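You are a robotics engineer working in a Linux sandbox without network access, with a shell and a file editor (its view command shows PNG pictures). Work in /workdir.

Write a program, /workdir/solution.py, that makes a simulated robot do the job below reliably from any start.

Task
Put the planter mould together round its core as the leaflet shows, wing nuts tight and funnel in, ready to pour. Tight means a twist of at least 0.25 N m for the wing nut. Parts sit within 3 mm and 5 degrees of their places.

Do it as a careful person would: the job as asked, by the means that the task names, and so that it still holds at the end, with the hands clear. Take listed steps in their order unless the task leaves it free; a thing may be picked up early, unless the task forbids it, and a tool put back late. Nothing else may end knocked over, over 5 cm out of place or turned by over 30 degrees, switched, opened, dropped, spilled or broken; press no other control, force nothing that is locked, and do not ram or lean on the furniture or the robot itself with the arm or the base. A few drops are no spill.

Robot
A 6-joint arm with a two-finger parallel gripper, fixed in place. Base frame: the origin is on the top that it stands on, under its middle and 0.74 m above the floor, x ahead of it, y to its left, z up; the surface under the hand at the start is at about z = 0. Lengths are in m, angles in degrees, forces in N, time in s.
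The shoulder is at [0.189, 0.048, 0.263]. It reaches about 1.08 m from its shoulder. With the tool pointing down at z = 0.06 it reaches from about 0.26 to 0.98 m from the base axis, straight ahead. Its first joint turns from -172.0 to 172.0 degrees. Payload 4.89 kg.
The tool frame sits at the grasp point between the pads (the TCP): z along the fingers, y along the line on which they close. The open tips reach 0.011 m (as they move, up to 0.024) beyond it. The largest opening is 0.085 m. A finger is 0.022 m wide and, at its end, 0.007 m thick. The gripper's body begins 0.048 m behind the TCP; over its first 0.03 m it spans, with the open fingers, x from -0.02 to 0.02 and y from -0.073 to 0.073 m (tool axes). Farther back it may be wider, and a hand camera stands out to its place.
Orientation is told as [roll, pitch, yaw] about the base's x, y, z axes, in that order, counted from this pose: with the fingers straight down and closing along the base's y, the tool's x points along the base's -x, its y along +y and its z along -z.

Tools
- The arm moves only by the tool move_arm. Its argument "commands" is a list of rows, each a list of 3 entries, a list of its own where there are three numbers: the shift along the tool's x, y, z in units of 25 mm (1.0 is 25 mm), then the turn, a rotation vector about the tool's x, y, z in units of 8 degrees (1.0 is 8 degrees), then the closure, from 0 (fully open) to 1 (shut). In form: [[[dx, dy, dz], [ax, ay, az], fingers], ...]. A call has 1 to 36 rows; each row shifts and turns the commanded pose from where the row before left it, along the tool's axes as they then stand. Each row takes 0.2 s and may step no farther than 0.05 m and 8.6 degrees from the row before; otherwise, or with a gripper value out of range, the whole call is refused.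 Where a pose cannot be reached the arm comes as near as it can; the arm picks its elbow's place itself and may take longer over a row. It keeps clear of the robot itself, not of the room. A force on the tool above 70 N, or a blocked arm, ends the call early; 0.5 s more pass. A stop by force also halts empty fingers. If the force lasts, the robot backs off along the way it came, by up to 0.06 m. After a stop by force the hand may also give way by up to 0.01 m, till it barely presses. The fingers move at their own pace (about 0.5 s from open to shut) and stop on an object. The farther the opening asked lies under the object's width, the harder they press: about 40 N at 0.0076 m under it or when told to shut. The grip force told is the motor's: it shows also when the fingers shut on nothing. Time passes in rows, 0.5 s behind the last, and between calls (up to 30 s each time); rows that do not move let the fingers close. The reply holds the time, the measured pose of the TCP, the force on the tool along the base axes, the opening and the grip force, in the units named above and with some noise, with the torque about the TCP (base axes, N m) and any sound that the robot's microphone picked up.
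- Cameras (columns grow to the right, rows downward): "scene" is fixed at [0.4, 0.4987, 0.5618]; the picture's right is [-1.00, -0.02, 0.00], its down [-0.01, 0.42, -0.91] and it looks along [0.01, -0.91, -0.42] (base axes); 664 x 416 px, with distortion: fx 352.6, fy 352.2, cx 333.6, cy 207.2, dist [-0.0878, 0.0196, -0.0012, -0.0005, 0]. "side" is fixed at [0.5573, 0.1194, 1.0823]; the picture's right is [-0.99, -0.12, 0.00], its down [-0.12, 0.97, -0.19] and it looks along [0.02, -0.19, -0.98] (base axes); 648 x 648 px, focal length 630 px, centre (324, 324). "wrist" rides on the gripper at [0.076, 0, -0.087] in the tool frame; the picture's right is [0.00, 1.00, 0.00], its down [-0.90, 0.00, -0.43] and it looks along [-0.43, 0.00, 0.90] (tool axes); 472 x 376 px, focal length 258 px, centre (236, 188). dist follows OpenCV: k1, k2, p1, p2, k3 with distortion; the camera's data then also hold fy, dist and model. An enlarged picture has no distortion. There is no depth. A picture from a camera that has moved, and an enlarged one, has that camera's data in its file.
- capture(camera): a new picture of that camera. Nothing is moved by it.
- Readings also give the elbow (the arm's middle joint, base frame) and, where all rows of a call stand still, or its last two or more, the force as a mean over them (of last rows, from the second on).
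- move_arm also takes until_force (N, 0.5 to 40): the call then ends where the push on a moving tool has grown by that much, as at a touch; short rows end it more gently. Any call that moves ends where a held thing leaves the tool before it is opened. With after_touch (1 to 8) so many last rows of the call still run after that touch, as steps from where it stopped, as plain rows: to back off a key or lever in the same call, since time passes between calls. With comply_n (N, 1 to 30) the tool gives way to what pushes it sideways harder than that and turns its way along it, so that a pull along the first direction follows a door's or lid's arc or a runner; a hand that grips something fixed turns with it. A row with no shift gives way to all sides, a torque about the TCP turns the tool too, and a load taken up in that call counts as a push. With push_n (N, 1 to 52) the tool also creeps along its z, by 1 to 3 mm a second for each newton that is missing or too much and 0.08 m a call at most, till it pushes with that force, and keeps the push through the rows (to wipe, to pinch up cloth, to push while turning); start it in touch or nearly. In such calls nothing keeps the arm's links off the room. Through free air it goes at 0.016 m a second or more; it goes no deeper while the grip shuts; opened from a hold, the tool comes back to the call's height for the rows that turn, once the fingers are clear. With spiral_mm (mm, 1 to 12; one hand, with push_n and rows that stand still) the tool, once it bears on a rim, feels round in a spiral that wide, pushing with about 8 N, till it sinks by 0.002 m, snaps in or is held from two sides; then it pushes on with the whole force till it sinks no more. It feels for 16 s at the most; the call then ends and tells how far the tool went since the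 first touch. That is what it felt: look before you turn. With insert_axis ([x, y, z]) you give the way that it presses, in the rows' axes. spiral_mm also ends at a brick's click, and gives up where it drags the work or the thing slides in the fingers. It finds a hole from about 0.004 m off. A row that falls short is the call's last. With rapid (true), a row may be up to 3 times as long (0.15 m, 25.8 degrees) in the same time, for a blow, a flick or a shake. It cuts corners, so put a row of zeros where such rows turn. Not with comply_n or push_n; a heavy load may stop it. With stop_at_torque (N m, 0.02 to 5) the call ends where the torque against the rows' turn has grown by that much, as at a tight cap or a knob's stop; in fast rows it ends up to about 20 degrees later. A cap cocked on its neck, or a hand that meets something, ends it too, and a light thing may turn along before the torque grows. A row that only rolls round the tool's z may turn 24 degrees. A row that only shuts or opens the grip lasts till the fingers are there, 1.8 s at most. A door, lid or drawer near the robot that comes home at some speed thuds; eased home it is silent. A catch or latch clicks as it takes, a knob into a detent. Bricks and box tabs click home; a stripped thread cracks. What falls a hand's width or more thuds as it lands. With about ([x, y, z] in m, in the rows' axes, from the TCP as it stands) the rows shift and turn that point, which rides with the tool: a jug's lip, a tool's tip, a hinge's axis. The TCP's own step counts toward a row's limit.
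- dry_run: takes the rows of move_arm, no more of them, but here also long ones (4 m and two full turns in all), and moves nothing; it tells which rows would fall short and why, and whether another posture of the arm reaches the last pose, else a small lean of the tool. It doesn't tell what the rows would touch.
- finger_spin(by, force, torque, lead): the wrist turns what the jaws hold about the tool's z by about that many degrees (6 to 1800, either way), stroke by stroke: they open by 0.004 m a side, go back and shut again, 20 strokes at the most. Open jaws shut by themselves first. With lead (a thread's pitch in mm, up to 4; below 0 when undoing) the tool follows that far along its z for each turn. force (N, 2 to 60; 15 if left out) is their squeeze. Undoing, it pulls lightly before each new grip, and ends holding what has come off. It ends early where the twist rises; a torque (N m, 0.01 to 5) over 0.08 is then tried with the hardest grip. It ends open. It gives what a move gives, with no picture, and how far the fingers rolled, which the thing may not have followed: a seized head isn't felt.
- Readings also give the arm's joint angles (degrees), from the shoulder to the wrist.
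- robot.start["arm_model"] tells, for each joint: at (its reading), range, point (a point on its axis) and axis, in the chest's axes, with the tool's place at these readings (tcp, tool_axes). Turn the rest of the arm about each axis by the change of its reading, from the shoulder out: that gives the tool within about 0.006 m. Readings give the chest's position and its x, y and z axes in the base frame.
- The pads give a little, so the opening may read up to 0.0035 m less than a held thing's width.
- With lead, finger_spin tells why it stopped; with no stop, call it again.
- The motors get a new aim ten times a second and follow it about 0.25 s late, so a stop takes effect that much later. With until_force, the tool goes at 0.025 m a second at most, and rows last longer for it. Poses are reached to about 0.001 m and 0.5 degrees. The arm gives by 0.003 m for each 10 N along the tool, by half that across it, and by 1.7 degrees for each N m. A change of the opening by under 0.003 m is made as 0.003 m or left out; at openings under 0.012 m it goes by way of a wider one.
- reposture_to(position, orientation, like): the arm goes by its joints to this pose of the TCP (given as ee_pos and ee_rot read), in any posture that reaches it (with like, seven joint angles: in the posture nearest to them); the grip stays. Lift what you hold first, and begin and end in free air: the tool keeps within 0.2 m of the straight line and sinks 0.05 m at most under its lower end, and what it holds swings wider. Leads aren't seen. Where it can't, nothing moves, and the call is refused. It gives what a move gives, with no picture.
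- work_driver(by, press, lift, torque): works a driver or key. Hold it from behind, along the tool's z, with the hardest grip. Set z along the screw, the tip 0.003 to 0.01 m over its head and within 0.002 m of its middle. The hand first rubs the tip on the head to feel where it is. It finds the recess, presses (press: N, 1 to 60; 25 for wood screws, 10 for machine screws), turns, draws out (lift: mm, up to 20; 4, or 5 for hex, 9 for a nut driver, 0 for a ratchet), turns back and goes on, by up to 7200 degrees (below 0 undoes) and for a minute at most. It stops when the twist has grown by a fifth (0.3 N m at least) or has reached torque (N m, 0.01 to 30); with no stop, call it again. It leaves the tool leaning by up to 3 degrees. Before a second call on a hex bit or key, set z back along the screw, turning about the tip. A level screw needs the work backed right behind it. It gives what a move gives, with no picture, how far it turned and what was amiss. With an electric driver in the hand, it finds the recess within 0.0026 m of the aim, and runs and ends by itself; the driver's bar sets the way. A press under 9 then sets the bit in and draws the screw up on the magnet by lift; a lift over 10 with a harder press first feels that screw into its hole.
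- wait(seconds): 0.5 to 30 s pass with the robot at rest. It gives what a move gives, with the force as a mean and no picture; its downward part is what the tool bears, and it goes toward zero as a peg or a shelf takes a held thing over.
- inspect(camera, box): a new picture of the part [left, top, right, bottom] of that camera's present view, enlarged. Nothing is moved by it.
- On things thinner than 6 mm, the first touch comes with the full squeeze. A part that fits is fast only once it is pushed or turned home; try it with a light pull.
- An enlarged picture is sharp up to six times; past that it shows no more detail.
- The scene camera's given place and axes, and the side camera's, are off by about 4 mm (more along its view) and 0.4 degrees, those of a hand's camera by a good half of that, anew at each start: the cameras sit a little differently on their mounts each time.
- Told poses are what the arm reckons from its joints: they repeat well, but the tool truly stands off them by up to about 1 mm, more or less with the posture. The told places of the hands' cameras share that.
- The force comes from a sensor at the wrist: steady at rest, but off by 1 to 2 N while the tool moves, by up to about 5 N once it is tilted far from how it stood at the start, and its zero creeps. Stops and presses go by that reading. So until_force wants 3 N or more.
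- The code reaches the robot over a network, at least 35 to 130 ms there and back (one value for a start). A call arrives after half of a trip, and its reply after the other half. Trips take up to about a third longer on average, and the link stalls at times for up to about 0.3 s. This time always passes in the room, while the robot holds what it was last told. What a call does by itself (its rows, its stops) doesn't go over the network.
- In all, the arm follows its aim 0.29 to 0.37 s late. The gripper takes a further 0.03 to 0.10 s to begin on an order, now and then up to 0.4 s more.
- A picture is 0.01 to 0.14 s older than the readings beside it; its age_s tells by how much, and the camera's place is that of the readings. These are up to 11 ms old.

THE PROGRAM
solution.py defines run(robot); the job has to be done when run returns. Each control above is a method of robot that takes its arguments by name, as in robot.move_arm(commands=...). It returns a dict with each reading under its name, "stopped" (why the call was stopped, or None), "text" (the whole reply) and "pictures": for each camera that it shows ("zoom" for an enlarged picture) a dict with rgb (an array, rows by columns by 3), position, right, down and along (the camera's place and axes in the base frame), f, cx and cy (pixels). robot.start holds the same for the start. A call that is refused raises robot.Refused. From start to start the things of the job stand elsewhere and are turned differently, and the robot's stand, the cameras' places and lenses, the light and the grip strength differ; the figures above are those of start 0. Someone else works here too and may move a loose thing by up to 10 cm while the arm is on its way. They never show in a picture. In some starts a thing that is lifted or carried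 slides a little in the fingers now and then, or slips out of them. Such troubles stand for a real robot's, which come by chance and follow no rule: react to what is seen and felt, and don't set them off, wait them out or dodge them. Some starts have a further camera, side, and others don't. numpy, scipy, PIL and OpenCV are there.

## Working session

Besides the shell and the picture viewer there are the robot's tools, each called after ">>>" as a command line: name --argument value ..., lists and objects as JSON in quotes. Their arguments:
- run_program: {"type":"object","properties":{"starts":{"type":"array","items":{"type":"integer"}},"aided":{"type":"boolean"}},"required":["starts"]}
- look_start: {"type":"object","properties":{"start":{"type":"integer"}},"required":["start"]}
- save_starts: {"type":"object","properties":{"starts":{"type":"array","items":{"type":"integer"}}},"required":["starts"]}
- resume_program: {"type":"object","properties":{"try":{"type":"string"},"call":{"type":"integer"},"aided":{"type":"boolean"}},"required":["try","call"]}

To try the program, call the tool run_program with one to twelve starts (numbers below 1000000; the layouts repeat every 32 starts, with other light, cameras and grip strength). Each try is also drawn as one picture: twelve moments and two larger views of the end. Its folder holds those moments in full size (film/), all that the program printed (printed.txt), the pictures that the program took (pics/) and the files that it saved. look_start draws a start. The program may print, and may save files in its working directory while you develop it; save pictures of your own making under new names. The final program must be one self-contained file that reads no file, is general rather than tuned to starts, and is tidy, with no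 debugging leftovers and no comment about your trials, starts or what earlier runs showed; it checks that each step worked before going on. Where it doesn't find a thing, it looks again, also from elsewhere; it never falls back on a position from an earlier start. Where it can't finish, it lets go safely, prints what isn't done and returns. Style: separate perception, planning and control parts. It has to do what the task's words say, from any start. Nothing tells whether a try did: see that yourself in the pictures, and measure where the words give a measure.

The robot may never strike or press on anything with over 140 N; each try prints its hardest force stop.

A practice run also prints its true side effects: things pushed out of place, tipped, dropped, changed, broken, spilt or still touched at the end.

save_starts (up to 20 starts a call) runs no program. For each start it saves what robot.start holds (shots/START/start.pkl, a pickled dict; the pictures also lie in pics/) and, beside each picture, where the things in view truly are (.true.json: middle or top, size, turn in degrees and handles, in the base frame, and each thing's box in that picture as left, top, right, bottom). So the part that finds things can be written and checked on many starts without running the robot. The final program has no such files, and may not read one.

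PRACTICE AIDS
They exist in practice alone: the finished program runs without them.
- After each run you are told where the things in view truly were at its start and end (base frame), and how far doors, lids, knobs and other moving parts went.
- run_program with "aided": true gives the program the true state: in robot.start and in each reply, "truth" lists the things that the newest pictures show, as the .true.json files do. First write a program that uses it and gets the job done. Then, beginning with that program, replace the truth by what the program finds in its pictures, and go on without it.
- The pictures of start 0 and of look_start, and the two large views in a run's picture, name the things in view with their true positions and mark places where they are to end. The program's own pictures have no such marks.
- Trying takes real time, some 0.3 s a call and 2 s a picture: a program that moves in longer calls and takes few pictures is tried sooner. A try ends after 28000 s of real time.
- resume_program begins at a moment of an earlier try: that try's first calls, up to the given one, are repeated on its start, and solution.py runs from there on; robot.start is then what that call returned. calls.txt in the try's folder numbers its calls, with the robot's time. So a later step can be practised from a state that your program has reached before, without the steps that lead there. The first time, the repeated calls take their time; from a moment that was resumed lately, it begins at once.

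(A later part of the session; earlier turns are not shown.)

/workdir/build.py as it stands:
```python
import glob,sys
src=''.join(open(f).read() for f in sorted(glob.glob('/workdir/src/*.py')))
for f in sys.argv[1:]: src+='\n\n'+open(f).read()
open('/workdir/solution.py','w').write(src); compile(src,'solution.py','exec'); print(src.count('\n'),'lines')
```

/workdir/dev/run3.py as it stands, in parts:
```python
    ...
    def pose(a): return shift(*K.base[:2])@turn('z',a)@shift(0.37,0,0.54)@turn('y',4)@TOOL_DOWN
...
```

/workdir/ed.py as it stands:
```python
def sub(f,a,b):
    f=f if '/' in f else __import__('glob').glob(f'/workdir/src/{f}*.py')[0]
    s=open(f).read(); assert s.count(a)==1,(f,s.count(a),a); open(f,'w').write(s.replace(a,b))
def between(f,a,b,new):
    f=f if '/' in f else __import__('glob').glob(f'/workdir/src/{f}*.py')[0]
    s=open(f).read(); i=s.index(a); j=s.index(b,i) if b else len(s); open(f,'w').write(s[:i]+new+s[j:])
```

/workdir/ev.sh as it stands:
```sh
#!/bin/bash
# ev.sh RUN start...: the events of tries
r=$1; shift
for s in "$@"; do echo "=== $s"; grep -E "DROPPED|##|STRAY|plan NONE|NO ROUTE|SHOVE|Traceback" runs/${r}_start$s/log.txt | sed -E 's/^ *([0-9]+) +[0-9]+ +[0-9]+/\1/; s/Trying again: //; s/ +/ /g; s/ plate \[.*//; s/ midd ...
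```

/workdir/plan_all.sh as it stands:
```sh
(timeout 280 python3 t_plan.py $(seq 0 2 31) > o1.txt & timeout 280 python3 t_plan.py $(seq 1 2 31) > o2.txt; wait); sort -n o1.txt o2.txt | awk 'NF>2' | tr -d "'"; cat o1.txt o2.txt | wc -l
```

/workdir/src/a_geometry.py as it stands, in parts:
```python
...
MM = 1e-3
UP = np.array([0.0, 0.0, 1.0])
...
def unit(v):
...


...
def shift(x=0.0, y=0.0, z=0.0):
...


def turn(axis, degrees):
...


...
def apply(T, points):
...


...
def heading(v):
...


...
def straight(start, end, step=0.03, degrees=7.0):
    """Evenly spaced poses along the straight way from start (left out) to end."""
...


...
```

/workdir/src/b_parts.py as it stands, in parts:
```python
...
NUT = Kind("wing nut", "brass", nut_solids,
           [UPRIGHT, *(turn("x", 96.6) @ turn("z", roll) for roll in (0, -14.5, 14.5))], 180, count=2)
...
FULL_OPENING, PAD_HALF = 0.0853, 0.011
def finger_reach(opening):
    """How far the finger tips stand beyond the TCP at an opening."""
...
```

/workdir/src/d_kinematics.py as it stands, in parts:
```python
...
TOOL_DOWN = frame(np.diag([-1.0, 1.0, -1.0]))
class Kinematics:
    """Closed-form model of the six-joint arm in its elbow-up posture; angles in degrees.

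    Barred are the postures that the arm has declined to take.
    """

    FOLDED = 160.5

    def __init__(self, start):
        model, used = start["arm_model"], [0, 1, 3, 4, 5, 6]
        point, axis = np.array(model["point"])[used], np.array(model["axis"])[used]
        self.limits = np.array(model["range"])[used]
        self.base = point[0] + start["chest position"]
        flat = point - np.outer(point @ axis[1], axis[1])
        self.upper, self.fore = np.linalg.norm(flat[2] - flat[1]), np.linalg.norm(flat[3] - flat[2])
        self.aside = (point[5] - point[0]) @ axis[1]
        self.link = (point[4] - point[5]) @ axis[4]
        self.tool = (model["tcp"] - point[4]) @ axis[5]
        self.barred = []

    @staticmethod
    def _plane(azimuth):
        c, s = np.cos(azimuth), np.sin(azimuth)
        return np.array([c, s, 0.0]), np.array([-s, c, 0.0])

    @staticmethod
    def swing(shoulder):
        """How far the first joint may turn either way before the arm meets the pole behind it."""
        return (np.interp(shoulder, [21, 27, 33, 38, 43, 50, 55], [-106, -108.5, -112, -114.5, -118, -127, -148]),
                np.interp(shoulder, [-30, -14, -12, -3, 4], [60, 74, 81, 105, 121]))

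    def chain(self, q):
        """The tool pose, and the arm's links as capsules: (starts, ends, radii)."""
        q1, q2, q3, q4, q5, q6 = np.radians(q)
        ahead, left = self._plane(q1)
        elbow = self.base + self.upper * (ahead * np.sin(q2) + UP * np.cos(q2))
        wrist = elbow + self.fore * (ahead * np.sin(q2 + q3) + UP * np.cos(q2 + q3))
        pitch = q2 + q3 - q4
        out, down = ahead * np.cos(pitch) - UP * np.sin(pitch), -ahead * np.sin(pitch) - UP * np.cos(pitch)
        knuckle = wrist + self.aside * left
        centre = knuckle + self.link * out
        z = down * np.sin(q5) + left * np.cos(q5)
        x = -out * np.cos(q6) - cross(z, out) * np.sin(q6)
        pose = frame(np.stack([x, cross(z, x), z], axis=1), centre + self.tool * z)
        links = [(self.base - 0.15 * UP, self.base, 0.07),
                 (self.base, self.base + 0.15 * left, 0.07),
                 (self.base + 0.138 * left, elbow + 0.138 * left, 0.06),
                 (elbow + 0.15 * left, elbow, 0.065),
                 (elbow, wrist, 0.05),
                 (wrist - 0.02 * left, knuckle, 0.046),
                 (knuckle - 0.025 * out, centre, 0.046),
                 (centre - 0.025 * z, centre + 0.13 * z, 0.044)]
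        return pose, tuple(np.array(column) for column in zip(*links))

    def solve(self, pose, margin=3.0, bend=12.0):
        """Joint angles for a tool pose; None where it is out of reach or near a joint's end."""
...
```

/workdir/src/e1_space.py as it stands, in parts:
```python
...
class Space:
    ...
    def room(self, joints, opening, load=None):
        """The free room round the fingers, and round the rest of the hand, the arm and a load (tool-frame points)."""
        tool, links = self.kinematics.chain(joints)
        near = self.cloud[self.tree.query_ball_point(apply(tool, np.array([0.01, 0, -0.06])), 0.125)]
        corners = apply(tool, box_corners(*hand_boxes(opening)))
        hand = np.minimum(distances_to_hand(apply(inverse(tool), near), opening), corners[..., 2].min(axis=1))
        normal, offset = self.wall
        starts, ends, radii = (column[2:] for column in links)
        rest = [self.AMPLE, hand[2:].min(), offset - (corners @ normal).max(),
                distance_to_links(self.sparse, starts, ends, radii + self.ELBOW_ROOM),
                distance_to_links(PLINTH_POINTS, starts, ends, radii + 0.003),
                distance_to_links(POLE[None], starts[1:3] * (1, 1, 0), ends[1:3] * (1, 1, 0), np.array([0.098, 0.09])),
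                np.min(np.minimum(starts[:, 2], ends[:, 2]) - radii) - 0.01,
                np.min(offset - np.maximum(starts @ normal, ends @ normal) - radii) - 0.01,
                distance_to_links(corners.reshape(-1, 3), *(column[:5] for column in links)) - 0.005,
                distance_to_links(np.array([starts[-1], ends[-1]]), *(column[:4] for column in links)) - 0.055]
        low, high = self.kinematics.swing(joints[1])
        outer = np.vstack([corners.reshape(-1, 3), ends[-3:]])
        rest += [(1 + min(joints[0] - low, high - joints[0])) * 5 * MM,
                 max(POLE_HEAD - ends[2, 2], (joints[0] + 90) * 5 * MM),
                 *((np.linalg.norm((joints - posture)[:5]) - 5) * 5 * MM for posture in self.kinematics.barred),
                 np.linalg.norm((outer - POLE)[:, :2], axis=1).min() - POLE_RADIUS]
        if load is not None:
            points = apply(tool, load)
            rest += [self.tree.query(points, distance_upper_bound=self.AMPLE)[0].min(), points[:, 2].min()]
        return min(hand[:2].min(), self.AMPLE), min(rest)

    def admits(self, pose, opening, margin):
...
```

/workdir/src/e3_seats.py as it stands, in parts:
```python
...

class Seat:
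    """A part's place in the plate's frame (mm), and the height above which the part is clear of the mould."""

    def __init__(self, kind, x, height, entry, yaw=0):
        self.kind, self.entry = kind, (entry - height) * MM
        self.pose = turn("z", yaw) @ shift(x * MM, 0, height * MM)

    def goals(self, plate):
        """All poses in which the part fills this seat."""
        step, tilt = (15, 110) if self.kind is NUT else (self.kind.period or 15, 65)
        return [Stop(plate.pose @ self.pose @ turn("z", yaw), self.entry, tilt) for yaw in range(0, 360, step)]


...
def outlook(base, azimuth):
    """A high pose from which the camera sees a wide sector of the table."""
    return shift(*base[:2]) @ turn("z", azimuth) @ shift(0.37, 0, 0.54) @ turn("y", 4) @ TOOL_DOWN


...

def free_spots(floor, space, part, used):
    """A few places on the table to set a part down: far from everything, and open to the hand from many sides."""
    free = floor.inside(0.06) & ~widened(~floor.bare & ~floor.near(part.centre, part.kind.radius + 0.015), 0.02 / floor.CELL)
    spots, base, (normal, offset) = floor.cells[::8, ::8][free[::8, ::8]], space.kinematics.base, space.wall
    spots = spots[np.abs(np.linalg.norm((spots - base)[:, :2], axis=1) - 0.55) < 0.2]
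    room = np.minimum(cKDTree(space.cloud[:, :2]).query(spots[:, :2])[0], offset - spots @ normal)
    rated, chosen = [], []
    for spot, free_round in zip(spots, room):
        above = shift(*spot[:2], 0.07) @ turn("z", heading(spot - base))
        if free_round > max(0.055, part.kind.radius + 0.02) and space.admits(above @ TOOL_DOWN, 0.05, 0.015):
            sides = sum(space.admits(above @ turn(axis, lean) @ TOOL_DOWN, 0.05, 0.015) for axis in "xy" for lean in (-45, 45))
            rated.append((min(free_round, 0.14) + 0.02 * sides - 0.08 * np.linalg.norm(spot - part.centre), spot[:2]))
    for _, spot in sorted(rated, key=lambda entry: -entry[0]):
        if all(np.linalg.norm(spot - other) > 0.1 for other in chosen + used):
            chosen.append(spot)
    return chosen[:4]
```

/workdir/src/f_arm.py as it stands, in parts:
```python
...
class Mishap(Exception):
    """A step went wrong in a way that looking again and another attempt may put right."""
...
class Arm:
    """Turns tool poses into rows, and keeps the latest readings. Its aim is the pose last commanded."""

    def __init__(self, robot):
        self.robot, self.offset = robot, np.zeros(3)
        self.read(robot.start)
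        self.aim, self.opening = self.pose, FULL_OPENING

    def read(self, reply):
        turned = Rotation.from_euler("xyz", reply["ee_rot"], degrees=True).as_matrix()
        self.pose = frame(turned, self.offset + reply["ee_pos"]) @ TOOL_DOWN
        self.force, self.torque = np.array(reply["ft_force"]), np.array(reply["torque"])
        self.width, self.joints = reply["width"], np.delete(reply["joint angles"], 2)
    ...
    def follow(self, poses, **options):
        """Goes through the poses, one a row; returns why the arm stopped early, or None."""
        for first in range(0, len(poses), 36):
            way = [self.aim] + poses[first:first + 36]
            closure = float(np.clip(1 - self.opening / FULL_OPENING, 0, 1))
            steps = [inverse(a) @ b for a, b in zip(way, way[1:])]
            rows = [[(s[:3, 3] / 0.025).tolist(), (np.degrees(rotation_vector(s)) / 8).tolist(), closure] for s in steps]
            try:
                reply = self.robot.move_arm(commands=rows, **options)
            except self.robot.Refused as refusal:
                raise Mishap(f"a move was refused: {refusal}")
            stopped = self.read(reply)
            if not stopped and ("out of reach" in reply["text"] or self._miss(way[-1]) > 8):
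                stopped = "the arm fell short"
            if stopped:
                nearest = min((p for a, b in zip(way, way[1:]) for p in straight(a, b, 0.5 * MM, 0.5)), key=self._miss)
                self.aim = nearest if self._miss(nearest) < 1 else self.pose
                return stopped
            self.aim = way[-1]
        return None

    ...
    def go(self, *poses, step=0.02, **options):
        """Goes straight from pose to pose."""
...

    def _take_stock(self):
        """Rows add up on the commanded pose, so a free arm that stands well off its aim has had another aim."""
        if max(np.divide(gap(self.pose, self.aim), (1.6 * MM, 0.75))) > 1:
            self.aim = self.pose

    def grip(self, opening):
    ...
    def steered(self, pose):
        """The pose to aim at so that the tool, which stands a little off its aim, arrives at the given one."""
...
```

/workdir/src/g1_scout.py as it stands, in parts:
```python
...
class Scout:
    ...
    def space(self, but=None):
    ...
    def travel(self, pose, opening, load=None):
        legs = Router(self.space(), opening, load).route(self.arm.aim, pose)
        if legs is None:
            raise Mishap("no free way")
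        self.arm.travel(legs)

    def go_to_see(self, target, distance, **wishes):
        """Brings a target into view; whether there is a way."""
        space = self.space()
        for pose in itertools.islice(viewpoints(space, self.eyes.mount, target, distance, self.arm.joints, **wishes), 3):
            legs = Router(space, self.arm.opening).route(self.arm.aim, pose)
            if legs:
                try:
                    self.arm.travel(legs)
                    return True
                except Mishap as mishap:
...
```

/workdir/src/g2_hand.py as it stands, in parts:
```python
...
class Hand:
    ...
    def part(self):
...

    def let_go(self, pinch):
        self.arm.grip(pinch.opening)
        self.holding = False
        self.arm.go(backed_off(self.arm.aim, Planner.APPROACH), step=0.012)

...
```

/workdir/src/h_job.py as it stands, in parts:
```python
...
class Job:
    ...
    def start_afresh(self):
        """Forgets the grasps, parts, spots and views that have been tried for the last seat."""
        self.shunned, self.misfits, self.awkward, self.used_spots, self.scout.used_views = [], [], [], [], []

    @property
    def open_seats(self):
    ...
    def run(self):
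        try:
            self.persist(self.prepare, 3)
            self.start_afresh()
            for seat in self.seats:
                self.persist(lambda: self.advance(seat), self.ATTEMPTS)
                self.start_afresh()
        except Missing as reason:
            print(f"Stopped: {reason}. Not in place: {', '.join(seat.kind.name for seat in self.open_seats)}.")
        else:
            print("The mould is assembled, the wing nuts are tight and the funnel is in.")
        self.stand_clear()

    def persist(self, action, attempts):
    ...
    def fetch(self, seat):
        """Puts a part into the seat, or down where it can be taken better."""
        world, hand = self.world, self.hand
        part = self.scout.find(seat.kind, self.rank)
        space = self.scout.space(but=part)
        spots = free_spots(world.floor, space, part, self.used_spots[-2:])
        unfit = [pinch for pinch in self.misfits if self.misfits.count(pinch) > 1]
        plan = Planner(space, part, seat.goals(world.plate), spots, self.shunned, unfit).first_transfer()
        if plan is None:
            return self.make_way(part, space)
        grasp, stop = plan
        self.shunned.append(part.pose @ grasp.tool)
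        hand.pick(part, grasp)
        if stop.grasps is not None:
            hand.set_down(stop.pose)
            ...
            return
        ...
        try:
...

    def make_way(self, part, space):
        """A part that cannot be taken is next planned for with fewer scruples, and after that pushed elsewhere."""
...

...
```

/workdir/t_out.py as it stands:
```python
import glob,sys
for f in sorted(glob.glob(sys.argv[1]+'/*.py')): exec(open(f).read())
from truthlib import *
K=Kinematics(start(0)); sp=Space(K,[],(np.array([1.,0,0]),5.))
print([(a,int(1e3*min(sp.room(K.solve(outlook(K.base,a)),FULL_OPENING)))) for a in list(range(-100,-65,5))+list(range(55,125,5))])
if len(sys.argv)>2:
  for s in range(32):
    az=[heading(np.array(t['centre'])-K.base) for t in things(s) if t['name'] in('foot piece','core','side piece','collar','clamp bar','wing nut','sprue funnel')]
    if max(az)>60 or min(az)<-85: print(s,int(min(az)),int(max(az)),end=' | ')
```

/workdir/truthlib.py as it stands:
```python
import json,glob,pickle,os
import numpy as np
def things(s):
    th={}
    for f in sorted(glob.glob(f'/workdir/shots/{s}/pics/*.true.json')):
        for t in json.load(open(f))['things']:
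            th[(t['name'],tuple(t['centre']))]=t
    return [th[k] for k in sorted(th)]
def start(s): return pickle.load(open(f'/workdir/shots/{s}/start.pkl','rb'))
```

```bash
cd /workdir; python3 - <<'E'
from ed import *
sub('e3',"shift(0.37, 0, 0.54)","shift(0.38, 0, 0.54)")
sub('e1',"np.array([0.098, 0.09])","np.array([0.095, 0.09])")
sub('e3','''def free_spots(floor''','''def levelling_of(space, nut):
    """The pose in which the finger tips, astride the hub, have pressed a lying nut's wings level; or None."""
    wings = shift(*apply(nut.pose, 9 * MM * UP)[:2], 10 * MM) @ turn("z", heading(nut.pose[:3, 0]) - 90)
    for lean, roll in itertools.product((0, 15, -15, 30, -30), (0, 180)):
        tips = wings @ turn("y", lean) @ shift(-np.sign(lean) * PAD_HALF)
        tool = tips @ turn("z", roll) @ TOOL_DOWN @ shift(z=-finger_reach(ASTRIDE_HUB))
        if all(space.admits(shift(z=lift) @ tool, ASTRIDE_HUB, 2.5 * MM) for lift in (0, 0.025, 0.05)):
            return tool
    return None


def free_spots(floor''')
sub('e3','''class Seat:''','''ASTRIDE_HUB = 0.027


class Seat:''')
sub('g2','''    def let_go(self, pinch):''','''    def level(self, tool):
        """Presses a nut that has rolled onto one wing level, so that the pads meet both tips squarely."""
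        arm = self.arm
        arm.grip(ASTRIDE_HUB)
        self.scout.travel(shift(z=0.05) @ tool, ASTRIDE_HUB)
        if not arm.go(arm.steered(shift(z=0.012) @ tool), step=0.005, until_force=6):
            arm.go(arm.steered(shift(z=-2 * MM) @ tool), step=1.5 * MM, until_force=4)
        arm.go(shift(z=0.008) @ arm.aim, shift(z=0.05) @ arm.aim, step=0.008)

    def let_go(self, pinch):''')
sub('h_','''        spots = free_spots(world.floor''','''        if self.is_canted(part) and self.levellings < 3 and (tool := levelling_of(space, part)) is not None:
            self.levellings += 1
            return hand.level(tool)
        spots = free_spots(world.floor''')
sub('h_','''    def make_way(self''','''    @staticmethod
    def is_canted(part):
        return part.kind is NUT and not part.stray and abs(part.pose[2, 0]) > 0.12

    def make_way(self''')
sub('h_',"""self.scout.used_views = [], [], [], [], []
""","""self.scout.used_views = [], [], [], [], []
        self.levellings = 0
""")
sub('h_',"self.persist(self.prepare, 3)","self.persist(self.prepare, 6)")
E
python3 t_out.py src; python3 t_dry.py | tail -4; grep -n "travel(" src/*.py
```

```text
[(-100, -63), (-95, -38), (-90, -15), (-85, 2), (-80, 19), (-75, 26), (-70, 26), (55, 30), (60, 26), (65, 24), (70, 23), (75, 22), (80, 20), (85, 16), (90, 10), (95, 1), (100, -23), (105, -48), (110, -73), (115, -98), (120, -123)]
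runs/009_start0/dry.pkl not enough values to unpack (expected 6, got 4)
0.35 0.62 0 [-16.  77.  61.] bad q1 60 room 3
249 [-0.05 -0.02 -0.01]
[-80, -70, -60, -50, -40, -30, -20, -10, 0, 10, 20, 30, 40, 50, 60, 70, 80, 90]
src/f_arm.py:58:    def travel(self, legs):
src/g1_scout.py:18:    def travel(self, pose, opening, load=None):
src/g1_scout.py:22:        self.arm.travel(legs)
src/g1_scout.py:31:                    self.arm.travel(legs)
src/g1_scout.py:46:            self.travel(outlook(base, azimuth), self.arm.opening)
src/g2_hand.py:27:        self.scout.travel(backed_off(part.pose @ grasp.tool, Planner.APPROACH), arm.opening)
src/g2_hand.py:108:        self.scout.travel(shift(z=0.05) @ start, 0)
src/g2_hand.py:119:        self.scout.travel(shift(z=0.05) @ tool, ASTRIDE_HUB)
src/g2_hand.py:161:        self.scout.travel(pose @ inverse(self.hold), self.grasp.pinch.width, apply(self.hold, self.grasp.kind.points[::3]))
src/g2_hand.py:229:            self.scout.travel(self._hover(seat, roll), self.WIDE)
```

```bash
cd /workdir; python3 - <<'E'
from ed import *
between('f_','    def travel(self, legs):','    def _take_stock','''    def travel(self, leg):
        """Follows one leg of a route through free air; returns why the arm stopped early, or None."""
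        self._take_stock()
        stopped = self.follow(straight(self.aim, leg[0], 0.049, 8.5) + leg[1:])
        self._take_stock()
        return stopped

''')
sub('f_','stopped = "the arm fell short"','stopped = self.FELL_SHORT')
sub('f_','''Its aim is the pose last commanded."""
''','''Its aim is the pose last commanded."""

    FELL_SHORT = "the arm fell short"
''')
sub('g1','''            raise Mishap("no free way")
        self.arm.travel(legs)
''','''            raise Mishap("no free way")
        self._go_along(legs)

    def _go_along(self, legs):
        arm = self.arm
        for leg in legs:
            stopped = arm.travel(leg)
            if stopped == arm.FELL_SHORT:
                self.kinematics.bar(arm.joints, leg[-1])
            if stopped:
                raise Mishap(f"stopped on the way: {stopped}")
''')
sub('g1',"                    self.arm.travel(legs)\n","                    self._go_along(legs)\n")
sub('d_','''    def chain(self, q):''','''    def bar(self, joints, pose):
        """Bars the posture just ahead of the given one on the way to a pose."""
        ahead = self.solve(pose, margin=-5, bend=0)
        if ahead is not None:
            self.barred.append(joints[:5] + self.BERTH * unit((ahead - joints)[:5]))

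    def chain(self, q):''')
sub('d_',"    FOLDED = 160.5\n","    FOLDED, BERTH = 160.5, 5.0\n")
sub('e1',"*((np.linalg.norm((joints - posture)[:5]) - 5) * 5 * MM for posture in self.kinematics.barred),","*((np.linalg.norm(joints[:5] - posture) - Kinematics.BERTH) * 5 * MM for posture in self.kinematics.barred),")
E
sed -i 's/^wrapm(Hand,.shove.*/&\nwrapm(Hand,"level",before=lambda s,t: log(" LEVEL"))/' dev/logger.py; sed -i 's/SHOVE|/SHOVE|LEVEL|/' ev.sh; python3 build.py dev/logger.py; bash plan_all.sh | cut -c1-200
```

```text
2543 lines
0 5s side:30>30s 
1 8s side:0>0s 
2 6s side:0>0s 
3 7s side:5>5s 
4 9s side:5>5s 
5 16s wing:slow10 
6 13s wing:slow8 |funn:40>23v 
7 6s side:10>10s |wing:30>67v 
8 6s side:10>10s |wing:8>89*v 
9 6s side:5>5s 
10 7s core:30>30 
11 8s side:5>5s |wing:50>48*v 
12 11s core:35>35 |wing:slow6 
13 6s core:25>25 
14 6s core:30>30 |wing:4>101* 
17 7s side:15>15s |side:0>0s 
18 10s foot:FAIL([ 186. -194.] q118 sh0 spots0) {table: 16, self0: 3, ok: 19, ik1: 2, ik0: 128, plinth0: 6, hand0: 19, links0: 3, hand1: 2, fing1: 2} {table: 32, hand0: 412, links0: 200, plinth0: 28, 
19 7s wing:26>71v 
22 6s side:20>20s |funn:25>25 
23 7s side:10>10s |wing:0>97* 
24 6s side:15>15s 
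25 7s side:0>0s |funn:40>23v 
26 22s wing:slow17 |wing:20>20s 
27 7s wing:28>69v 
30 5s side:5>5s |wing:10>87*v 
31 7s wing:24>73v 
32
```

>>> run_program --starts '[1036,1086,1060,1058,1061,1063,1082,1085,1072,1074,1078,1057]'

```text
start 1036: the program ran to its end; ended at 889 s after 533 calls; force stops 0; side effects: none; picture: runs/028_start1036/film.png
truly, at the start (base frame, m): clamping plate middle [0.119, -0.576, 0.066], turned 105.0 degrees; foot piece middle [0.151, -0.361, 0.017], turned -88.0 degrees; core middle [0.166, -0.142, 0.03], turned 128.0 degrees; side piece middle [0.157, -0.768, 0.033], turned 13.0 degrees; side piece middle [0.28, -0.779, 0.033], turned 128.0 degrees; side piece middle [0.399, -0.84, 0.033], turned 132.0 degrees; side piece middle [0.057, -0.787, 0.033], turned -96.0 degrees; collar middle [0.283, -0.316, 0.017], turned -97.0 degrees; clamp bar middle [0.308, -0.549, 0.007], turned -100.0 degrees; sprue funnel middle [0.384, -0.136, 0.024], turned -31.0 degrees; wing nut middle [0.268, -0.701, 0.008], turned -102.0 degrees; wing nut middle [0.115, -0.854, 0.008], turned 170.0 degrees
truly, at the end (base frame, m): clamping plate middle [0.119, -0.576, 0.066], turned 105.0 degrees; foot piece middle [0.118, -0.575, 0.034], turned -75.0 degrees; core middle [0.118, -0.576, 0.069], turned 144.0 degrees; side piece middle [0.089, -0.559, 0.058], turned 105.0 degrees; side piece middle [0.146, -0.592, 0.058], turned -75.0 degrees; side piece middle [0.134, -0.547, 0.058], turned 15.0 degrees; side piece middle [0.101, -0.604, 0.058], turned -165.0 degrees; collar middle [0.118, -0.575, 0.09], turned -97.0 degrees; clamp bar middle [0.118, -0.575, 0.115], turned -75.0 degrees; sprue funnel middle [0.117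, -0.575, 0.132], turned -60.0 degrees; wing nut middle [0.14, -0.653, 0.133], turned 87.0 degrees; wing nut middle [0.098, -0.499, 0.133], turned 89.0 degrees; leaflet middle [0.529, -0.551, 0.133], turned -86.0 degrees
The mould is assembled, the wing nuts are tight and the funnel is in.

start 1086: the program ran to its end; ended at 1029 s after 613 calls; force stops 0; side effects: none; picture: runs/028_start1086/film.png
truly, at the start (base frame, m): clamping plate middle [0.182, -0.535, 0.066], turned 11.0 degrees; foot piece middle [0.241, -0.26, 0.017], turned -98.0 degrees; core middle [0.429, -0.174, 0.03], turned 94.0 degrees; side piece middle [0.085, -0.764, 0.033], turned 119.0 degrees; side piece middle [0.398, -0.871, 0.033], turned 31.0 degrees; side piece middle [0.271, -0.849, 0.033], turned 2.0 degrees; side piece middle [0.315, -0.747, 0.033], turned -46.0 degrees; collar middle [0.367, -0.28, 0.017], turned -83.0 degrees; clamp bar middle [0.383, -0.57, 0.007], turned -94.0 degrees; sprue funnel middle [0.106, -0.36, 0.024], turned -87.0 degrees; wing nut middle [0.514, -0.709, 0.008], turned 41.0 degrees; wing nut middle [0.223, -0.732, 0.008], turned 39.0 degrees; funnel rest middle [0.36, -0.165, 0.012], turned -90.0 degrees; leaflet middle [0.543, -0.451, 0.133], turned -90.0 degrees
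truly, at the end (base frame, m): clamping plate middle [0.184, -0.537, 0.066], turned 12.0 degrees; foot piece middle [0.183, -0.537, 0.034], turned -78.0 degrees; core middle [0.184, -0.538, 0.069], turned 119.0 degrees; side piece middle [0.211, -0.555, 0.058], turned -78.0 degrees; side piece middle [0.156, -0.52, 0.058], turned 102.0 degrees; side piece middle [0.201, -0.51, 0.058], turned 12.0 degrees; side piece middle [0.166, -0.565, 0.058], turned -168.0 degrees; collar middle [0.184, -0.538, 0.09], turned -117.0 degrees; clamp bar middle [0.184, -0.538, 0.115], turned -168.0 degrees; sprue funnel middle [0.183, -0.537, 0.132], turned -106.0 degrees; wing nut middle [0.106, -0.554, 0.133], turned 131.0 degrees; wing nut middle [0.262, -0.521, 0.133], turned -158.0 degrees; leaflet middle [0.543, -0.451, 0.133], turned -90.0 degrees; funnel rest middle [0.36, -0.165, 0.012], turned -90.0 degrees
The mould is assembled, the wing nuts are tight and the funnel is in.

start 1060: the program ran to its end; ended at 956 s after 551 calls; force stops 0; side effects: none; picture: runs/028_start1060/film.png
truly, at the start (base frame, m): clamping plate middle [0.173, -0.533, 0.066], turned -12.0 degrees; foot piece middle [0.168, -0.322, 0.017], turned -91.0 degrees; core middle [0.168, -0.21, 0.03], turned 82.0 degrees; side piece middle [0.077, -0.864, 0.033], turned -103.0 degrees; side piece middle [0.246, -0.801, 0.033], turned 126.0 degrees; side piece middle [0.358, -0.702, 0.033], turned 45.0 degrees; side piece middle [0.431, -0.86, 0.033], turned 136.0 degrees; collar middle [0.352, -0.35, 0.017], turned -126.0 degrees; clamp bar middle [0.407, -0.553, 0.007], turned -88.0 degrees; sprue funnel middle [0.527, -0.199, 0.024], turned -30.0 degrees;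 wing nut middle [0.428, -0.777, 0.008], turned -51.0 degrees; wing nut middle [0.026, -0.698, 0.008], turned 129.0 degrees; funnel rest middle [0.36, -0.215, 0.012], turned -90.0 degrees; leaflet middle [0.583, -0.527, 0.133], turned -90.0 degrees
truly, at the end (base frame, m): clamping plate middle [0.173, -0.532, 0.066], turned -12.0 degrees; foot piece middle [0.173, -0.531, 0.034], turned -102.0 degrees; core middle [0.173, -0.531, 0.069], turned 86.0 degrees; side piece middle [0.146, -0.549, 0.058], turned 168.0 degrees; side piece middle [0.155, -0.504, 0.058], turned 78.0 degrees; side piece middle [0.201, -0.513, 0.058], turned -11.0 degrees; side piece middle [0.191, -0.558, 0.058], turned -101.0 degrees; collar middle [0.173, -0.532, 0.09], turned -139.0 degrees; clamp bar middle [0.173, -0.532, 0.115], turned 168.0 degrees; sprue funnel middle [0.174, -0.532, 0.132], turned -117.0 degrees; wing nut middle [0.252, -0.549, 0.133], turned 151.0 degrees; wing nut middle [0.095, -0.516, 0.133], turned 103.0 degrees; funnel rest middle [0.36, -0.215, 0.012], turned -90.0 degrees
The mould is assembled, the wing nuts are tight and the funnel is in.

start 1058: the program ran to its end; ended at 1020 s after 611 calls; force stops 0; side effects: none; picture: runs/028_start1058/film.png
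truly, at the start (base frame, m): clamping plate middle [0.131, -0.567, 0.066], turned -169.0 degrees; foot piece middle [0.214, -0.33, 0.017], turned 105.0 degrees; core middle [0.442, -0.267, 0.03], turned -112.0 degrees; side piece middle [0.462, -0.834, 0.033], turned 164.0 degrees; side piece middle [0.393, -0.763, 0.033], turned -4.0 degrees; side piece middle [0.249, -0.715, 0.033], turned -122.0 degrees; side piece middle [0.038, -0.748, 0.033], turned 155.0 degrees; collar middle [0.343, -0.318, 0.017], turned -84.0 degrees; clamp bar middle [0.392, -0.602, 0.007], turned -96.0 degrees; sprue funnel middle [0.462, -0.12, 0.024], turned -66.0 degrees; wing nut middle [0.395, -0.444, 0.008], turned -116.0 degrees; wing nut middle [0.326, -0.485, 0.008], turned 144.0 degrees; leaflet middle [0.575, -0.547, 0.133], turned -91.0 degrees; funnel rest middle [0.36, -0.215, 0.012], turned -90.0 degrees
truly, at the end (base frame, m): clamping plate middle [0.129, -0.567, 0.066], turned -169.0 degrees; foot piece middle [0.13, -0.567, 0.034], turned 101.0 degrees; core middle [0.13, -0.566, 0.069], turned -161.0 degrees; side piece middle [0.157, -0.585, 0.058], turned -79.0 degrees; side piece middle [0.112, -0.594, 0.058], turned -169.0 degrees; side piece middle [0.148, -0.54, 0.058], turned 11.0 degrees; side piece middle [0.103, -0.549, 0.058], turned 101.0 degrees; collar middle [0.13, -0.567, 0.09], turned -73.0 degrees; clamp bar middle [0.129, -0.567, 0.115], turned -169.0 degrees; sprue funnel middle [0.13, -0.567, 0.132], turned -99.0 degrees; wing nut middle [0.208, -0.552, 0.133], turned -66.0 degrees; wing nut middle [0.051, -0.582, 0.133], turned 80.0 degrees; funnel rest middle [0.36, -0.215, 0.012], turned -90.0 degrees
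Trying again: the wing nut slipped out of the fingers.
Trying again: the wing nut lies otherwise than planned for.
The mould is assembled, the wing nuts are tight and the funnel is in.

start 1061: the program ran to its end; ended at 807 s after 531 calls; force stops 0; side effects: none; picture: runs/028_start1061/film.png
truly, at the start (base frame, m): clamping plate middle [0.265, -0.504, 0.066], turned -92.0 degrees; foot piece middle [0.183, -0.264, 0.017], turned -85.0 degrees; core middle [0.25, -0.043, 0.03], turned -71.0 degrees; side piece middle [0.295, -0.706, 0.033], turned 121.0 degrees; side piece middle [0.209, -0.824, 0.033], turned -109.0 degrees; side piece middle [0.126, -0.609, 0.033], turned 152.0 degrees; side piece middle [0.135, -0.769, 0.033], turned 94.0 degrees; collar middle [0.36, -0.287, 0.017], turned 131.0 degrees; clamp bar middle [0.385, -0.5, 0.007], turned -90.0 degrees; sprue funnel middle [0.441, -0.071, 0.024], turned -17.0 degrees; wing nut middle [0.121, -0.387, 0.008], turned -167.0 degrees; wing nut middle [0.418, -0.637, 0.008], turned -118.0 degrees; funnel rest middle [0.36, -0.165, 0.012], turned -90.0 degrees; leaflet middle [0.58, -0.467, 0.133], turned -92.0 degrees
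truly, at the end (base frame, m): clamping plate middle [0.265, -0.505, 0.066], turned -92.0 degrees; foot piece middle [0.265, -0.505, 0.034], turned -2.0 degrees; core middle [0.265, -0.505, 0.069], turned -119.0 degrees; side piece middle [0.242, -0.528, 0.058], turned 178.0 degrees; side piece middle [0.289, -0.483, 0.058], turned -1.0 degrees; side piece middle [0.243, -0.481, 0.058], turned 88.0 degrees; side piece middle [0.288, -0.529, 0.058], turned -92.0 degrees; collar middle [0.265, -0.506, 0.09], turned 114.0 degrees; clamp bar middle [0.265, -0.506, 0.115], turned -92.0 degrees; sprue funnel middle [0.265, -0.505, 0.132], turned -64.0 degrees; wing nut middle [0.263, -0.585, 0.133], turned 99.0 degrees; wing nut middle [0.268, -0.425, 0.133], turned 97.0 degrees; leaflet middle [0.58, -0.467, 0.133], turned -92.0 degrees
The mould is assembled, the wing nuts are tight and the funnel is in.

start 1063: the program ran to its end; ended at 901 s after 577 calls; force stops 0; side effects: none; picture: runs/028_start1063/film.png
truly, at the start (base frame, m): clamping plate middle [0.245, -0.5, 0.066], turned -90.0 degrees; foot piece middle [0.085, -0.379, 0.017], turned 178.0 degrees; core middle [0.289, -0.173, 0.03], turned -16.0 degrees; side piece middle [0.371, -0.661, 0.033], turned -23.0 degrees; side piece middle [0.29, -0.862, 0.033], turned 161.0 degrees; side piece middle [0.123, -0.652, 0.033], turned 24.0 degrees; side piece middle [0.496, -0.842, 0.033], turned -78.0 degrees; collar middle [0.281, -0.291, 0.017], turned -130.0 degrees; clamp bar middle [0.401, -0.503, 0.007], turned -95.0 degrees; sprue funnel middle [0.339, -0.139, 0.017], turned -107.0 degrees; wing nut middle [0.135, -0.763, 0.008], turned -65.0 degrees; wing nut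 middle [0.201, -0.646, 0.008], turned -7.0 degrees; funnel rest middle [0.407, -0.15, 0.012], turned -110.0 degrees; leaflet middle [0.579, -0.505, 0.133], turned -94.0 degrees
truly, at the end (base frame, m): clamping plate middle [0.245, -0.5, 0.066], turned -90.0 degrees; foot piece middle [0.246, -0.5, 0.034], turned -90.0 degrees; core middle [0.245, -0.501, 0.069], turned -32.0 degrees; side piece middle [0.222, -0.523, 0.058], turned 180.0 degrees; side piece middle [0.268, -0.524, 0.058], turned -90.0 degrees; side piece middle [0.222, -0.477, 0.058], turned 90.0 degrees; side piece middle [0.269, -0.477, 0.058], turned 0.0 degrees; collar middle [0.245, -0.5, 0.09], turned 140.0 degrees; clamp bar middle [0.245, -0.5, 0.115], turned -90.0 degrees; sprue funnel middle [0.246, -0.501, 0.132], turned -165.0 degrees; wing nut middle [0.245, -0.42, 0.133], turned -11.0 degrees; wing nut middle [0.245, -0.58, 0.133], turned 88.0 degrees; leaflet middle [0.579, -0.505, 0.133], turned -94.0 degrees
Trying again: the wing nut slipped out of the fingers.
Trying again: the wing nut lies otherwise than planned for.
Trying again: the wing nut slipped out of the fingers.
The mould is assembled, the wing nuts are tight and the funnel is in.

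start 1082: the program ran to its end; ended at 1065 s after 586 calls; force stops 0; side effects: none; picture: runs/028_start1082/film.png
truly, at the start (base frame, m): clamping plate middle [0.178, -0.528, 0.066], turned 15.0 degrees; foot piece middle [0.061, -0.321, 0.017], turned -112.0 degrees; core middle [0.204, -0.2, 0.03], turned -26.0 degrees; side piece middle [0.245, -0.777, 0.033], turned -74.0 degrees; side piece middle [0.409, -0.8, 0.033], turned 104.0 degrees; side piece middle [-0.002, -0.8, 0.033], turned -82.0 degrees; side piece middle [0.161, -0.716, 0.033], turned -160.0 degrees; collar middle [0.223, -0.325, 0.017], turned -113.0 degrees; clamp bar middle [0.365, -0.524, 0.007], turned -100.0 degrees; sprue funnel middle [0.436, -0.25, 0.024], turned 13.0 degrees; wing nut middle [0.383, -0.881, 0.008], turned 96.0 degrees; wing nut middle [0.156, -0.929, 0.008], turned -21.0 degrees; leaflet middle [0.525, -0.536, 0.133], turned -89.0 degrees; funnel rest middle [0.31, -0.215, 0.012], turned -90.0 degrees
truly, at the end (base frame, m): clamping plate middle [0.178, -0.527, 0.066], turned 15.0 degrees; foot piece middle [0.179, -0.527, 0.034], turned -75.0 degrees; core middle [0.178, -0.527, 0.069], turned -28.0 degrees; side piece middle [0.151, -0.511, 0.058], turned 104.0 degrees; side piece middle [0.207, -0.543, 0.058], turned -75.0 degrees; side piece middle [0.162, -0.555, 0.058], turned -166.0 degrees; side piece middle [0.195, -0.499, 0.058], turned 15.0 degrees; collar middle [0.178, -0.527, 0.09], turned -97.0 degrees; clamp bar middle [0.178, -0.527, 0.115], turned -165.0 degrees; sprue funnel middle [0.177, -0.528, 0.132], turned -17.0 degrees; wing nut middle [0.255, -0.506, 0.133], turned 153.0 degrees; wing nut middle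 [0.1, -0.547, 0.133], turned 40.0 degrees; funnel rest middle [0.31, -0.215, 0.012], turned -90.0 degrees; leaflet middle [0.525, -0.536, 0.133], turned -89.0 degrees
Trying again: the foot piece is not where it was seen.
Trying again: the wing nut slipped out of the fingers.
The mould is assembled, the wing nuts are tight and the funnel is in.

start 1085: the program ran to its end; ended at 999 s after 621 calls; force stops 0; side effects: none; picture: runs/028_start1085/film.png
truly, at the start (base frame, m): clamping plate middle [0.554, -0.052, 0.066], turned -166.0 degrees; foot piece middle [0.809, -0.156, 0.017], turned -165.0 degrees; core middle [0.911, -0.167, 0.03], turned 94.0 degrees; side piece middle [0.249, -0.236, 0.033], turned -147.0 degrees; side piece middle [0.359, -0.068, 0.033], turned -21.0 degrees; side piece middle [0.445, -0.213, 0.033], turned 107.0 degrees; side piece middle [0.24, -0.427, 0.033], turned 46.0 degrees; collar middle [0.742, -0.335, 0.017], turned 176.0 degrees; clamp bar middle [0.487, -0.318, 0.007], turned -179.0 degrees; sprue funnel middle [1.014, -0.238, 0.024], turned 161.0 degrees; wing nut middle [0.275, -0.332, 0.008], turned -140.0 degrees; wing nut middle [0.37, -0.371, 0.008], turned -4.0 degrees; leaflet middle [0.578, -0.521, 0.133], turned -174.0 degrees; plaster planter middle [0.13, -0.55, 0.026], turned 180.0 degrees; plaster planter middle [0.04, -0.55, 0.026], turned -165.0 degrees
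truly, at the end (base frame, m): clamping plate middle [0.553, -0.052, 0.066], turned -167.0 degrees; foot piece middle [0.553, -0.052, 0.034], turned -167.0 degrees; core middle [0.553, -0.052, 0.069], turned 45.0 degrees; side piece middle [0.536, -0.079, 0.058], turned -167.0 degrees; side piece middle [0.525, -0.035, 0.058], turned 103.0 degrees; side piece middle [0.57, -0.024, 0.058], turned 14.0 degrees; side piece middle [0.581, -0.069, 0.058], turned -76.0 degrees; collar middle [0.553, -0.051, 0.09], turned 100.0 degrees; clamp bar middle [0.553, -0.052, 0.115], turned -167.0 degrees; sprue funnel middle [0.554, -0.052, 0.132], turned 159.0 degrees; wing nut middle [0.631, -0.033, 0.133], turned -169.0 degrees; wing nut middle [0.475, -0.07, 0.133], turned 102.0 degrees
Trying again: the foot piece lies otherwise than planned for.
Trying again: stopped on the way: stopped in row 5: the held thing left the tool; the commanded pose is now the measured one.
Trying again: the wing nut lies otherwise than planned for.
The mould is assembled, the wing nuts are tight and the funnel is in.

start 1072: the program ran to its end; ended at 239 s after 138 calls; force stops 0; side effects: none; picture: runs/028_start1072/film.png
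truly, at the start (base frame, m): clamping plate middle [0.291, 0.592, 0.067], turned -102.0 degrees; foot piece middle [0.069, 0.358, 0.017], turned -92.0 degrees; core middle [0.301, 0.389, 0.03], turned 80.0 degrees; side piece middle [-0.027, 0.885, 0.033], turned -101.0 degrees; side piece middle [0.04, 0.697, 0.033], turned 18.0 degrees; side piece middle [0.077, 0.79, 0.033], turned -5.0 degrees; side piece middle [0.064, 0.888, 0.033], turned -143.0 degrees; collar middle [-0.022, 0.224, 0.017], turned 13.0 degrees; clamp bar middle [0.093, 0.543, 0.007], turned -108.0 degrees; sprue funnel middle [0.191, 0.36, 0.024], turned 50.0 degrees; wing nut middle [0.216, 0.938, 0.008], turned 57.0 degrees; wing nut middle [0.405, 0.869, 0.008], turned 47.0 degrees
truly, at the end (base frame, m): clamping plate middle [0.291, 0.592, 0.067], turned -102.0 degrees; foot piece middle [0.064, 0.702, 0.031], turned -130.0 degrees; core middle [0.301, 0.389, 0.03], turned 80.0 degrees; side piece middle [-0.027, 0.885, 0.033], turned -101.0 degrees; side piece middle [0.015, 0.723, 0.033], turned 59.0 degrees; side piece middle [0.077, 0.79, 0.033], turned -5.0 degrees; side piece middle [0.064, 0.888, 0.033], turned -143.0 degrees; collar middle [-0.022, 0.224, 0.017], turned 13.0 degrees; clamp bar middle [0.093, 0.543, 0.007], turned -108.0 degrees; sprue funnel middle [0.191, 0.36, 0.024], turned 50.0 degrees; wing nut middle [0.216, 0.938, 0.008], turned 57.0 degrees; wing nut middle [0.405, 0.869, 0.008], turned 47.0 degrees
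Trying again: the hand met something on its way to the foot piece.
Trying again: stopped on the way: stopped in row 8: the held thing left the tool; the commanded pose is now the measured one.
Trying again: there is no way to take the foot piece.
Trying again: there is no way to take the foot piece.
Trying again: there is no way to take the foot piece.
Trying again: there is no way to take the foot piece.
Trying again: there is no way to take the foot piece.
Trying again: there is no way to take the foot piece.
Trying again: there is no way to take the foot piece.
Trying again: there is no way to take the foot piece.
Trying again: there is no way to take the foot piece.
Trying again: there is no way to take the foot piece.
Trying again: there is no way to take the foot piece.
Trying again: there is no way to take the foot piece.
Trying again: there is no way to take the foot piece.
Trying again: there is no way to take the foot piece.
Trying again: there is no way to take the foot piece.
Trying again: there is no way to take the foot piece.
Trying again: there is no way to take the foot piece.
Trying again: there is no way to take the foot piece.
Stopped: too many attempts failed. Not in place: foot piece, core, side piece, side piece, side piece, side piece, collar, clamp bar, wing nut, wing nut, funnel.

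start 1074: the program ran to its end; ended at 919 s after 551 calls; force stops 0; side effects: none; picture: runs/028_start1074/film.png
truly, at the start (base frame, m): clamping plate middle [0.191, -0.434, 0.066], turned 133.0 degrees; foot piece middle [0.186, -0.194, 0.017], turned -84.0 degrees; core middle [0.339, -0.017, 0.03], turned -37.0 degrees; side piece middle [0.496, -0.735, 0.033], turned -91.0 degrees; side piece middle [0.273, -0.684, 0.033], turned -73.0 degrees; side piece middle [0.335, -0.767, 0.033], turned -63.0 degrees; side piece middle [0.193, -0.621, 0.033], turned 151.0 degrees; collar middle [0.388, -0.215, 0.017], turned -96.0 degrees; clamp bar middle [0.357, -0.485, 0.007], turned 88.0 degrees; sprue funnel middle [0.471, -0.064, 0.024], turned 145.0 degrees; wing nut middle [0.178, -0.685, 0.008], turned 19.0 degrees; wing nut middle [0.419, -0.609, 0.008], turned -86.0 degrees
truly, at the end (base frame, m): clamping plate middle [0.191, -0.434, 0.066], turned 133.0 degrees; foot piece middle [0.191, -0.434, 0.034], turned -137.0 degrees; core middle [0.191, -0.435, 0.069], turned -70.0 degrees; side piece middle [0.191, -0.402, 0.058], turned 43.0 degrees; side piece middle [0.188, -0.467, 0.058], turned -137.0 degrees; side piece middle [0.223, -0.436, 0.058], turned -46.0 degrees; side piece middle [0.157, -0.433, 0.058], turned 133.0 degrees; collar middle [0.19, -0.435, 0.09], turned 172.0 degrees; clamp bar middle [0.191, -0.434, 0.115], turned 133.0 degrees; sprue funnel middle [0.191, -0.434, 0.132], turned 69.0 degrees; wing nut middle [0.246, -0.492, 0.133], turned 145.0 degrees; wing nut middle [0.136, -0.376, 0.133], turned 110.0 degrees; leaflet middle [0.578, -0.428, 0.133], turned -90.0 degrees
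The mould is assembled, the wing nuts are tight and the funnel is in.

start 1078: the program ran to its end; ended at 931 s after 552 calls; force stops 0; side effects: none; picture: runs/028_start1078/film.png
truly, at the start (base frame, m): clamping plate middle [0.528, -0.198, 0.066], turned 2.0 degrees; foot piece middle [0.749, -0.133, 0.017], turned 77.0 degrees; core middle [0.876, -0.175, 0.03], turned -6.0 degrees; side piece middle [0.621, -0.066, 0.033], turned -3.0 degrees; side piece middle [0.197, -0.17, 0.033], turned 58.0 degrees; side piece middle [0.384, -0.334, 0.033], turned 132.0 degrees; side piece middle [0.353, -0.228, 0.033], turned 143.0 degrees; collar middle [0.765, -0.289, 0.017], turned -179.0 degrees; clamp bar middle [0.589, -0.346, 0.007], turned 21.0 degrees; sprue funnel middle [1.037, -0.278, 0.024], turned 96.0 degrees; wing nut middle [0.2, -0.287, 0.008], turned 84.0 degrees; wing nut middle [0.236, -0.343, 0.008], turned -163.0 degrees; leaflet middle [0.6, -0.53, 0.133], turned -179.0 degrees
truly, at the end (base frame, m): clamping plate middle [0.528, -0.199, 0.066], turned 3.0 degrees; foot piece middle [0.528, -0.199, 0.034], turned 93.0 degrees; core middle [0.528, -0.2, 0.069], turned 10.0 degrees; side piece middle [0.506, -0.224, 0.058], turned -177.0 degrees; side piece middle [0.504, -0.178, 0.058], turned 93.0 degrees; side piece middle [0.55, -0.175, 0.058], turned 3.0 degrees; side piece middle [0.552, -0.223, 0.058], turned -88.0 degrees; collar middle [0.528, -0.2, 0.09], turned -175.0 degrees; clamp bar middle [0.528, -0.199, 0.115], turned 3.0 degrees; sprue funnel middle [0.528, -0.2, 0.132], turned 85.0 degrees; wing nut middle [0.448, -0.203, 0.133], turned 120.0 degrees; wing nut middle [0.608, -0.195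, 0.133], turned -89.0 degrees
The mould is assembled, the wing nuts are tight and the funnel is in.

start 1057: the program ran to its end; ended at 911 s after 551 calls; force stops 0; side effects: none; picture: runs/028_start1057/film.png
truly, at the start (base frame, m): clamping plate middle [0.476, -0.236, 0.066], turned -120.0 degrees; foot piece middle [0.309, -0.039, 0.017], turned -30.0 degrees; core middle [0.328, 0.212, 0.03], turned -27.0 degrees; side piece middle [0.524, -0.454, 0.033], turned 57.0 degrees; side piece middle [0.873, -0.441, 0.033], turned -158.0 degrees; side piece middle [0.619, -0.402, 0.033], turned 165.0 degrees; side piece middle [0.847, -0.224, 0.033], turned -11.0 degrees; collar middle [0.478, 0.052, 0.017], turned -65.0 degrees; clamp bar middle [0.72, -0.237, 0.007], turned 141.0 degrees; sprue funnel middle [0.437, 0.247, 0.024], turned 99.0 degrees; wing nut middle [0.711, -0.342, 0.008], turned 169.0 degrees; wing nut middle [0.748, -0.459, 0.008], turned 102.0 degrees
truly, at the end (base frame, m): clamping plate middle [0.478, -0.237, 0.066], turned -118.0 degrees; foot piece middle [0.477, -0.237, 0.034], turned -118.0 degrees; core middle [0.477, -0.237, 0.069], turned -87.0 degrees; side piece middle [0.445, -0.246, 0.058], turned 151.0 degrees; side piece middle [0.508, -0.228, 0.058], turned -28.0 degrees; side piece middle [0.467, -0.206, 0.058], turned 62.0 degrees; side piece middle [0.485, -0.269, 0.058], turned -118.0 degrees; collar middle [0.477, -0.237, 0.09], turned -110.0 degrees; clamp bar middle [0.477, -0.237, 0.115], turned 62.0 degrees; sprue funnel middle [0.478, -0.238, 0.132], turned 25.0 degrees; wing nut middle [0.44, -0.308, 0.133], turned 119.0 degrees; wing nut middle [0.515, -0.167, 0.133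], turned -106.0 degrees
Trying again: the collar is not where it was seen.
The mould is assembled, the wing nuts are tight and the funnel is in.
```

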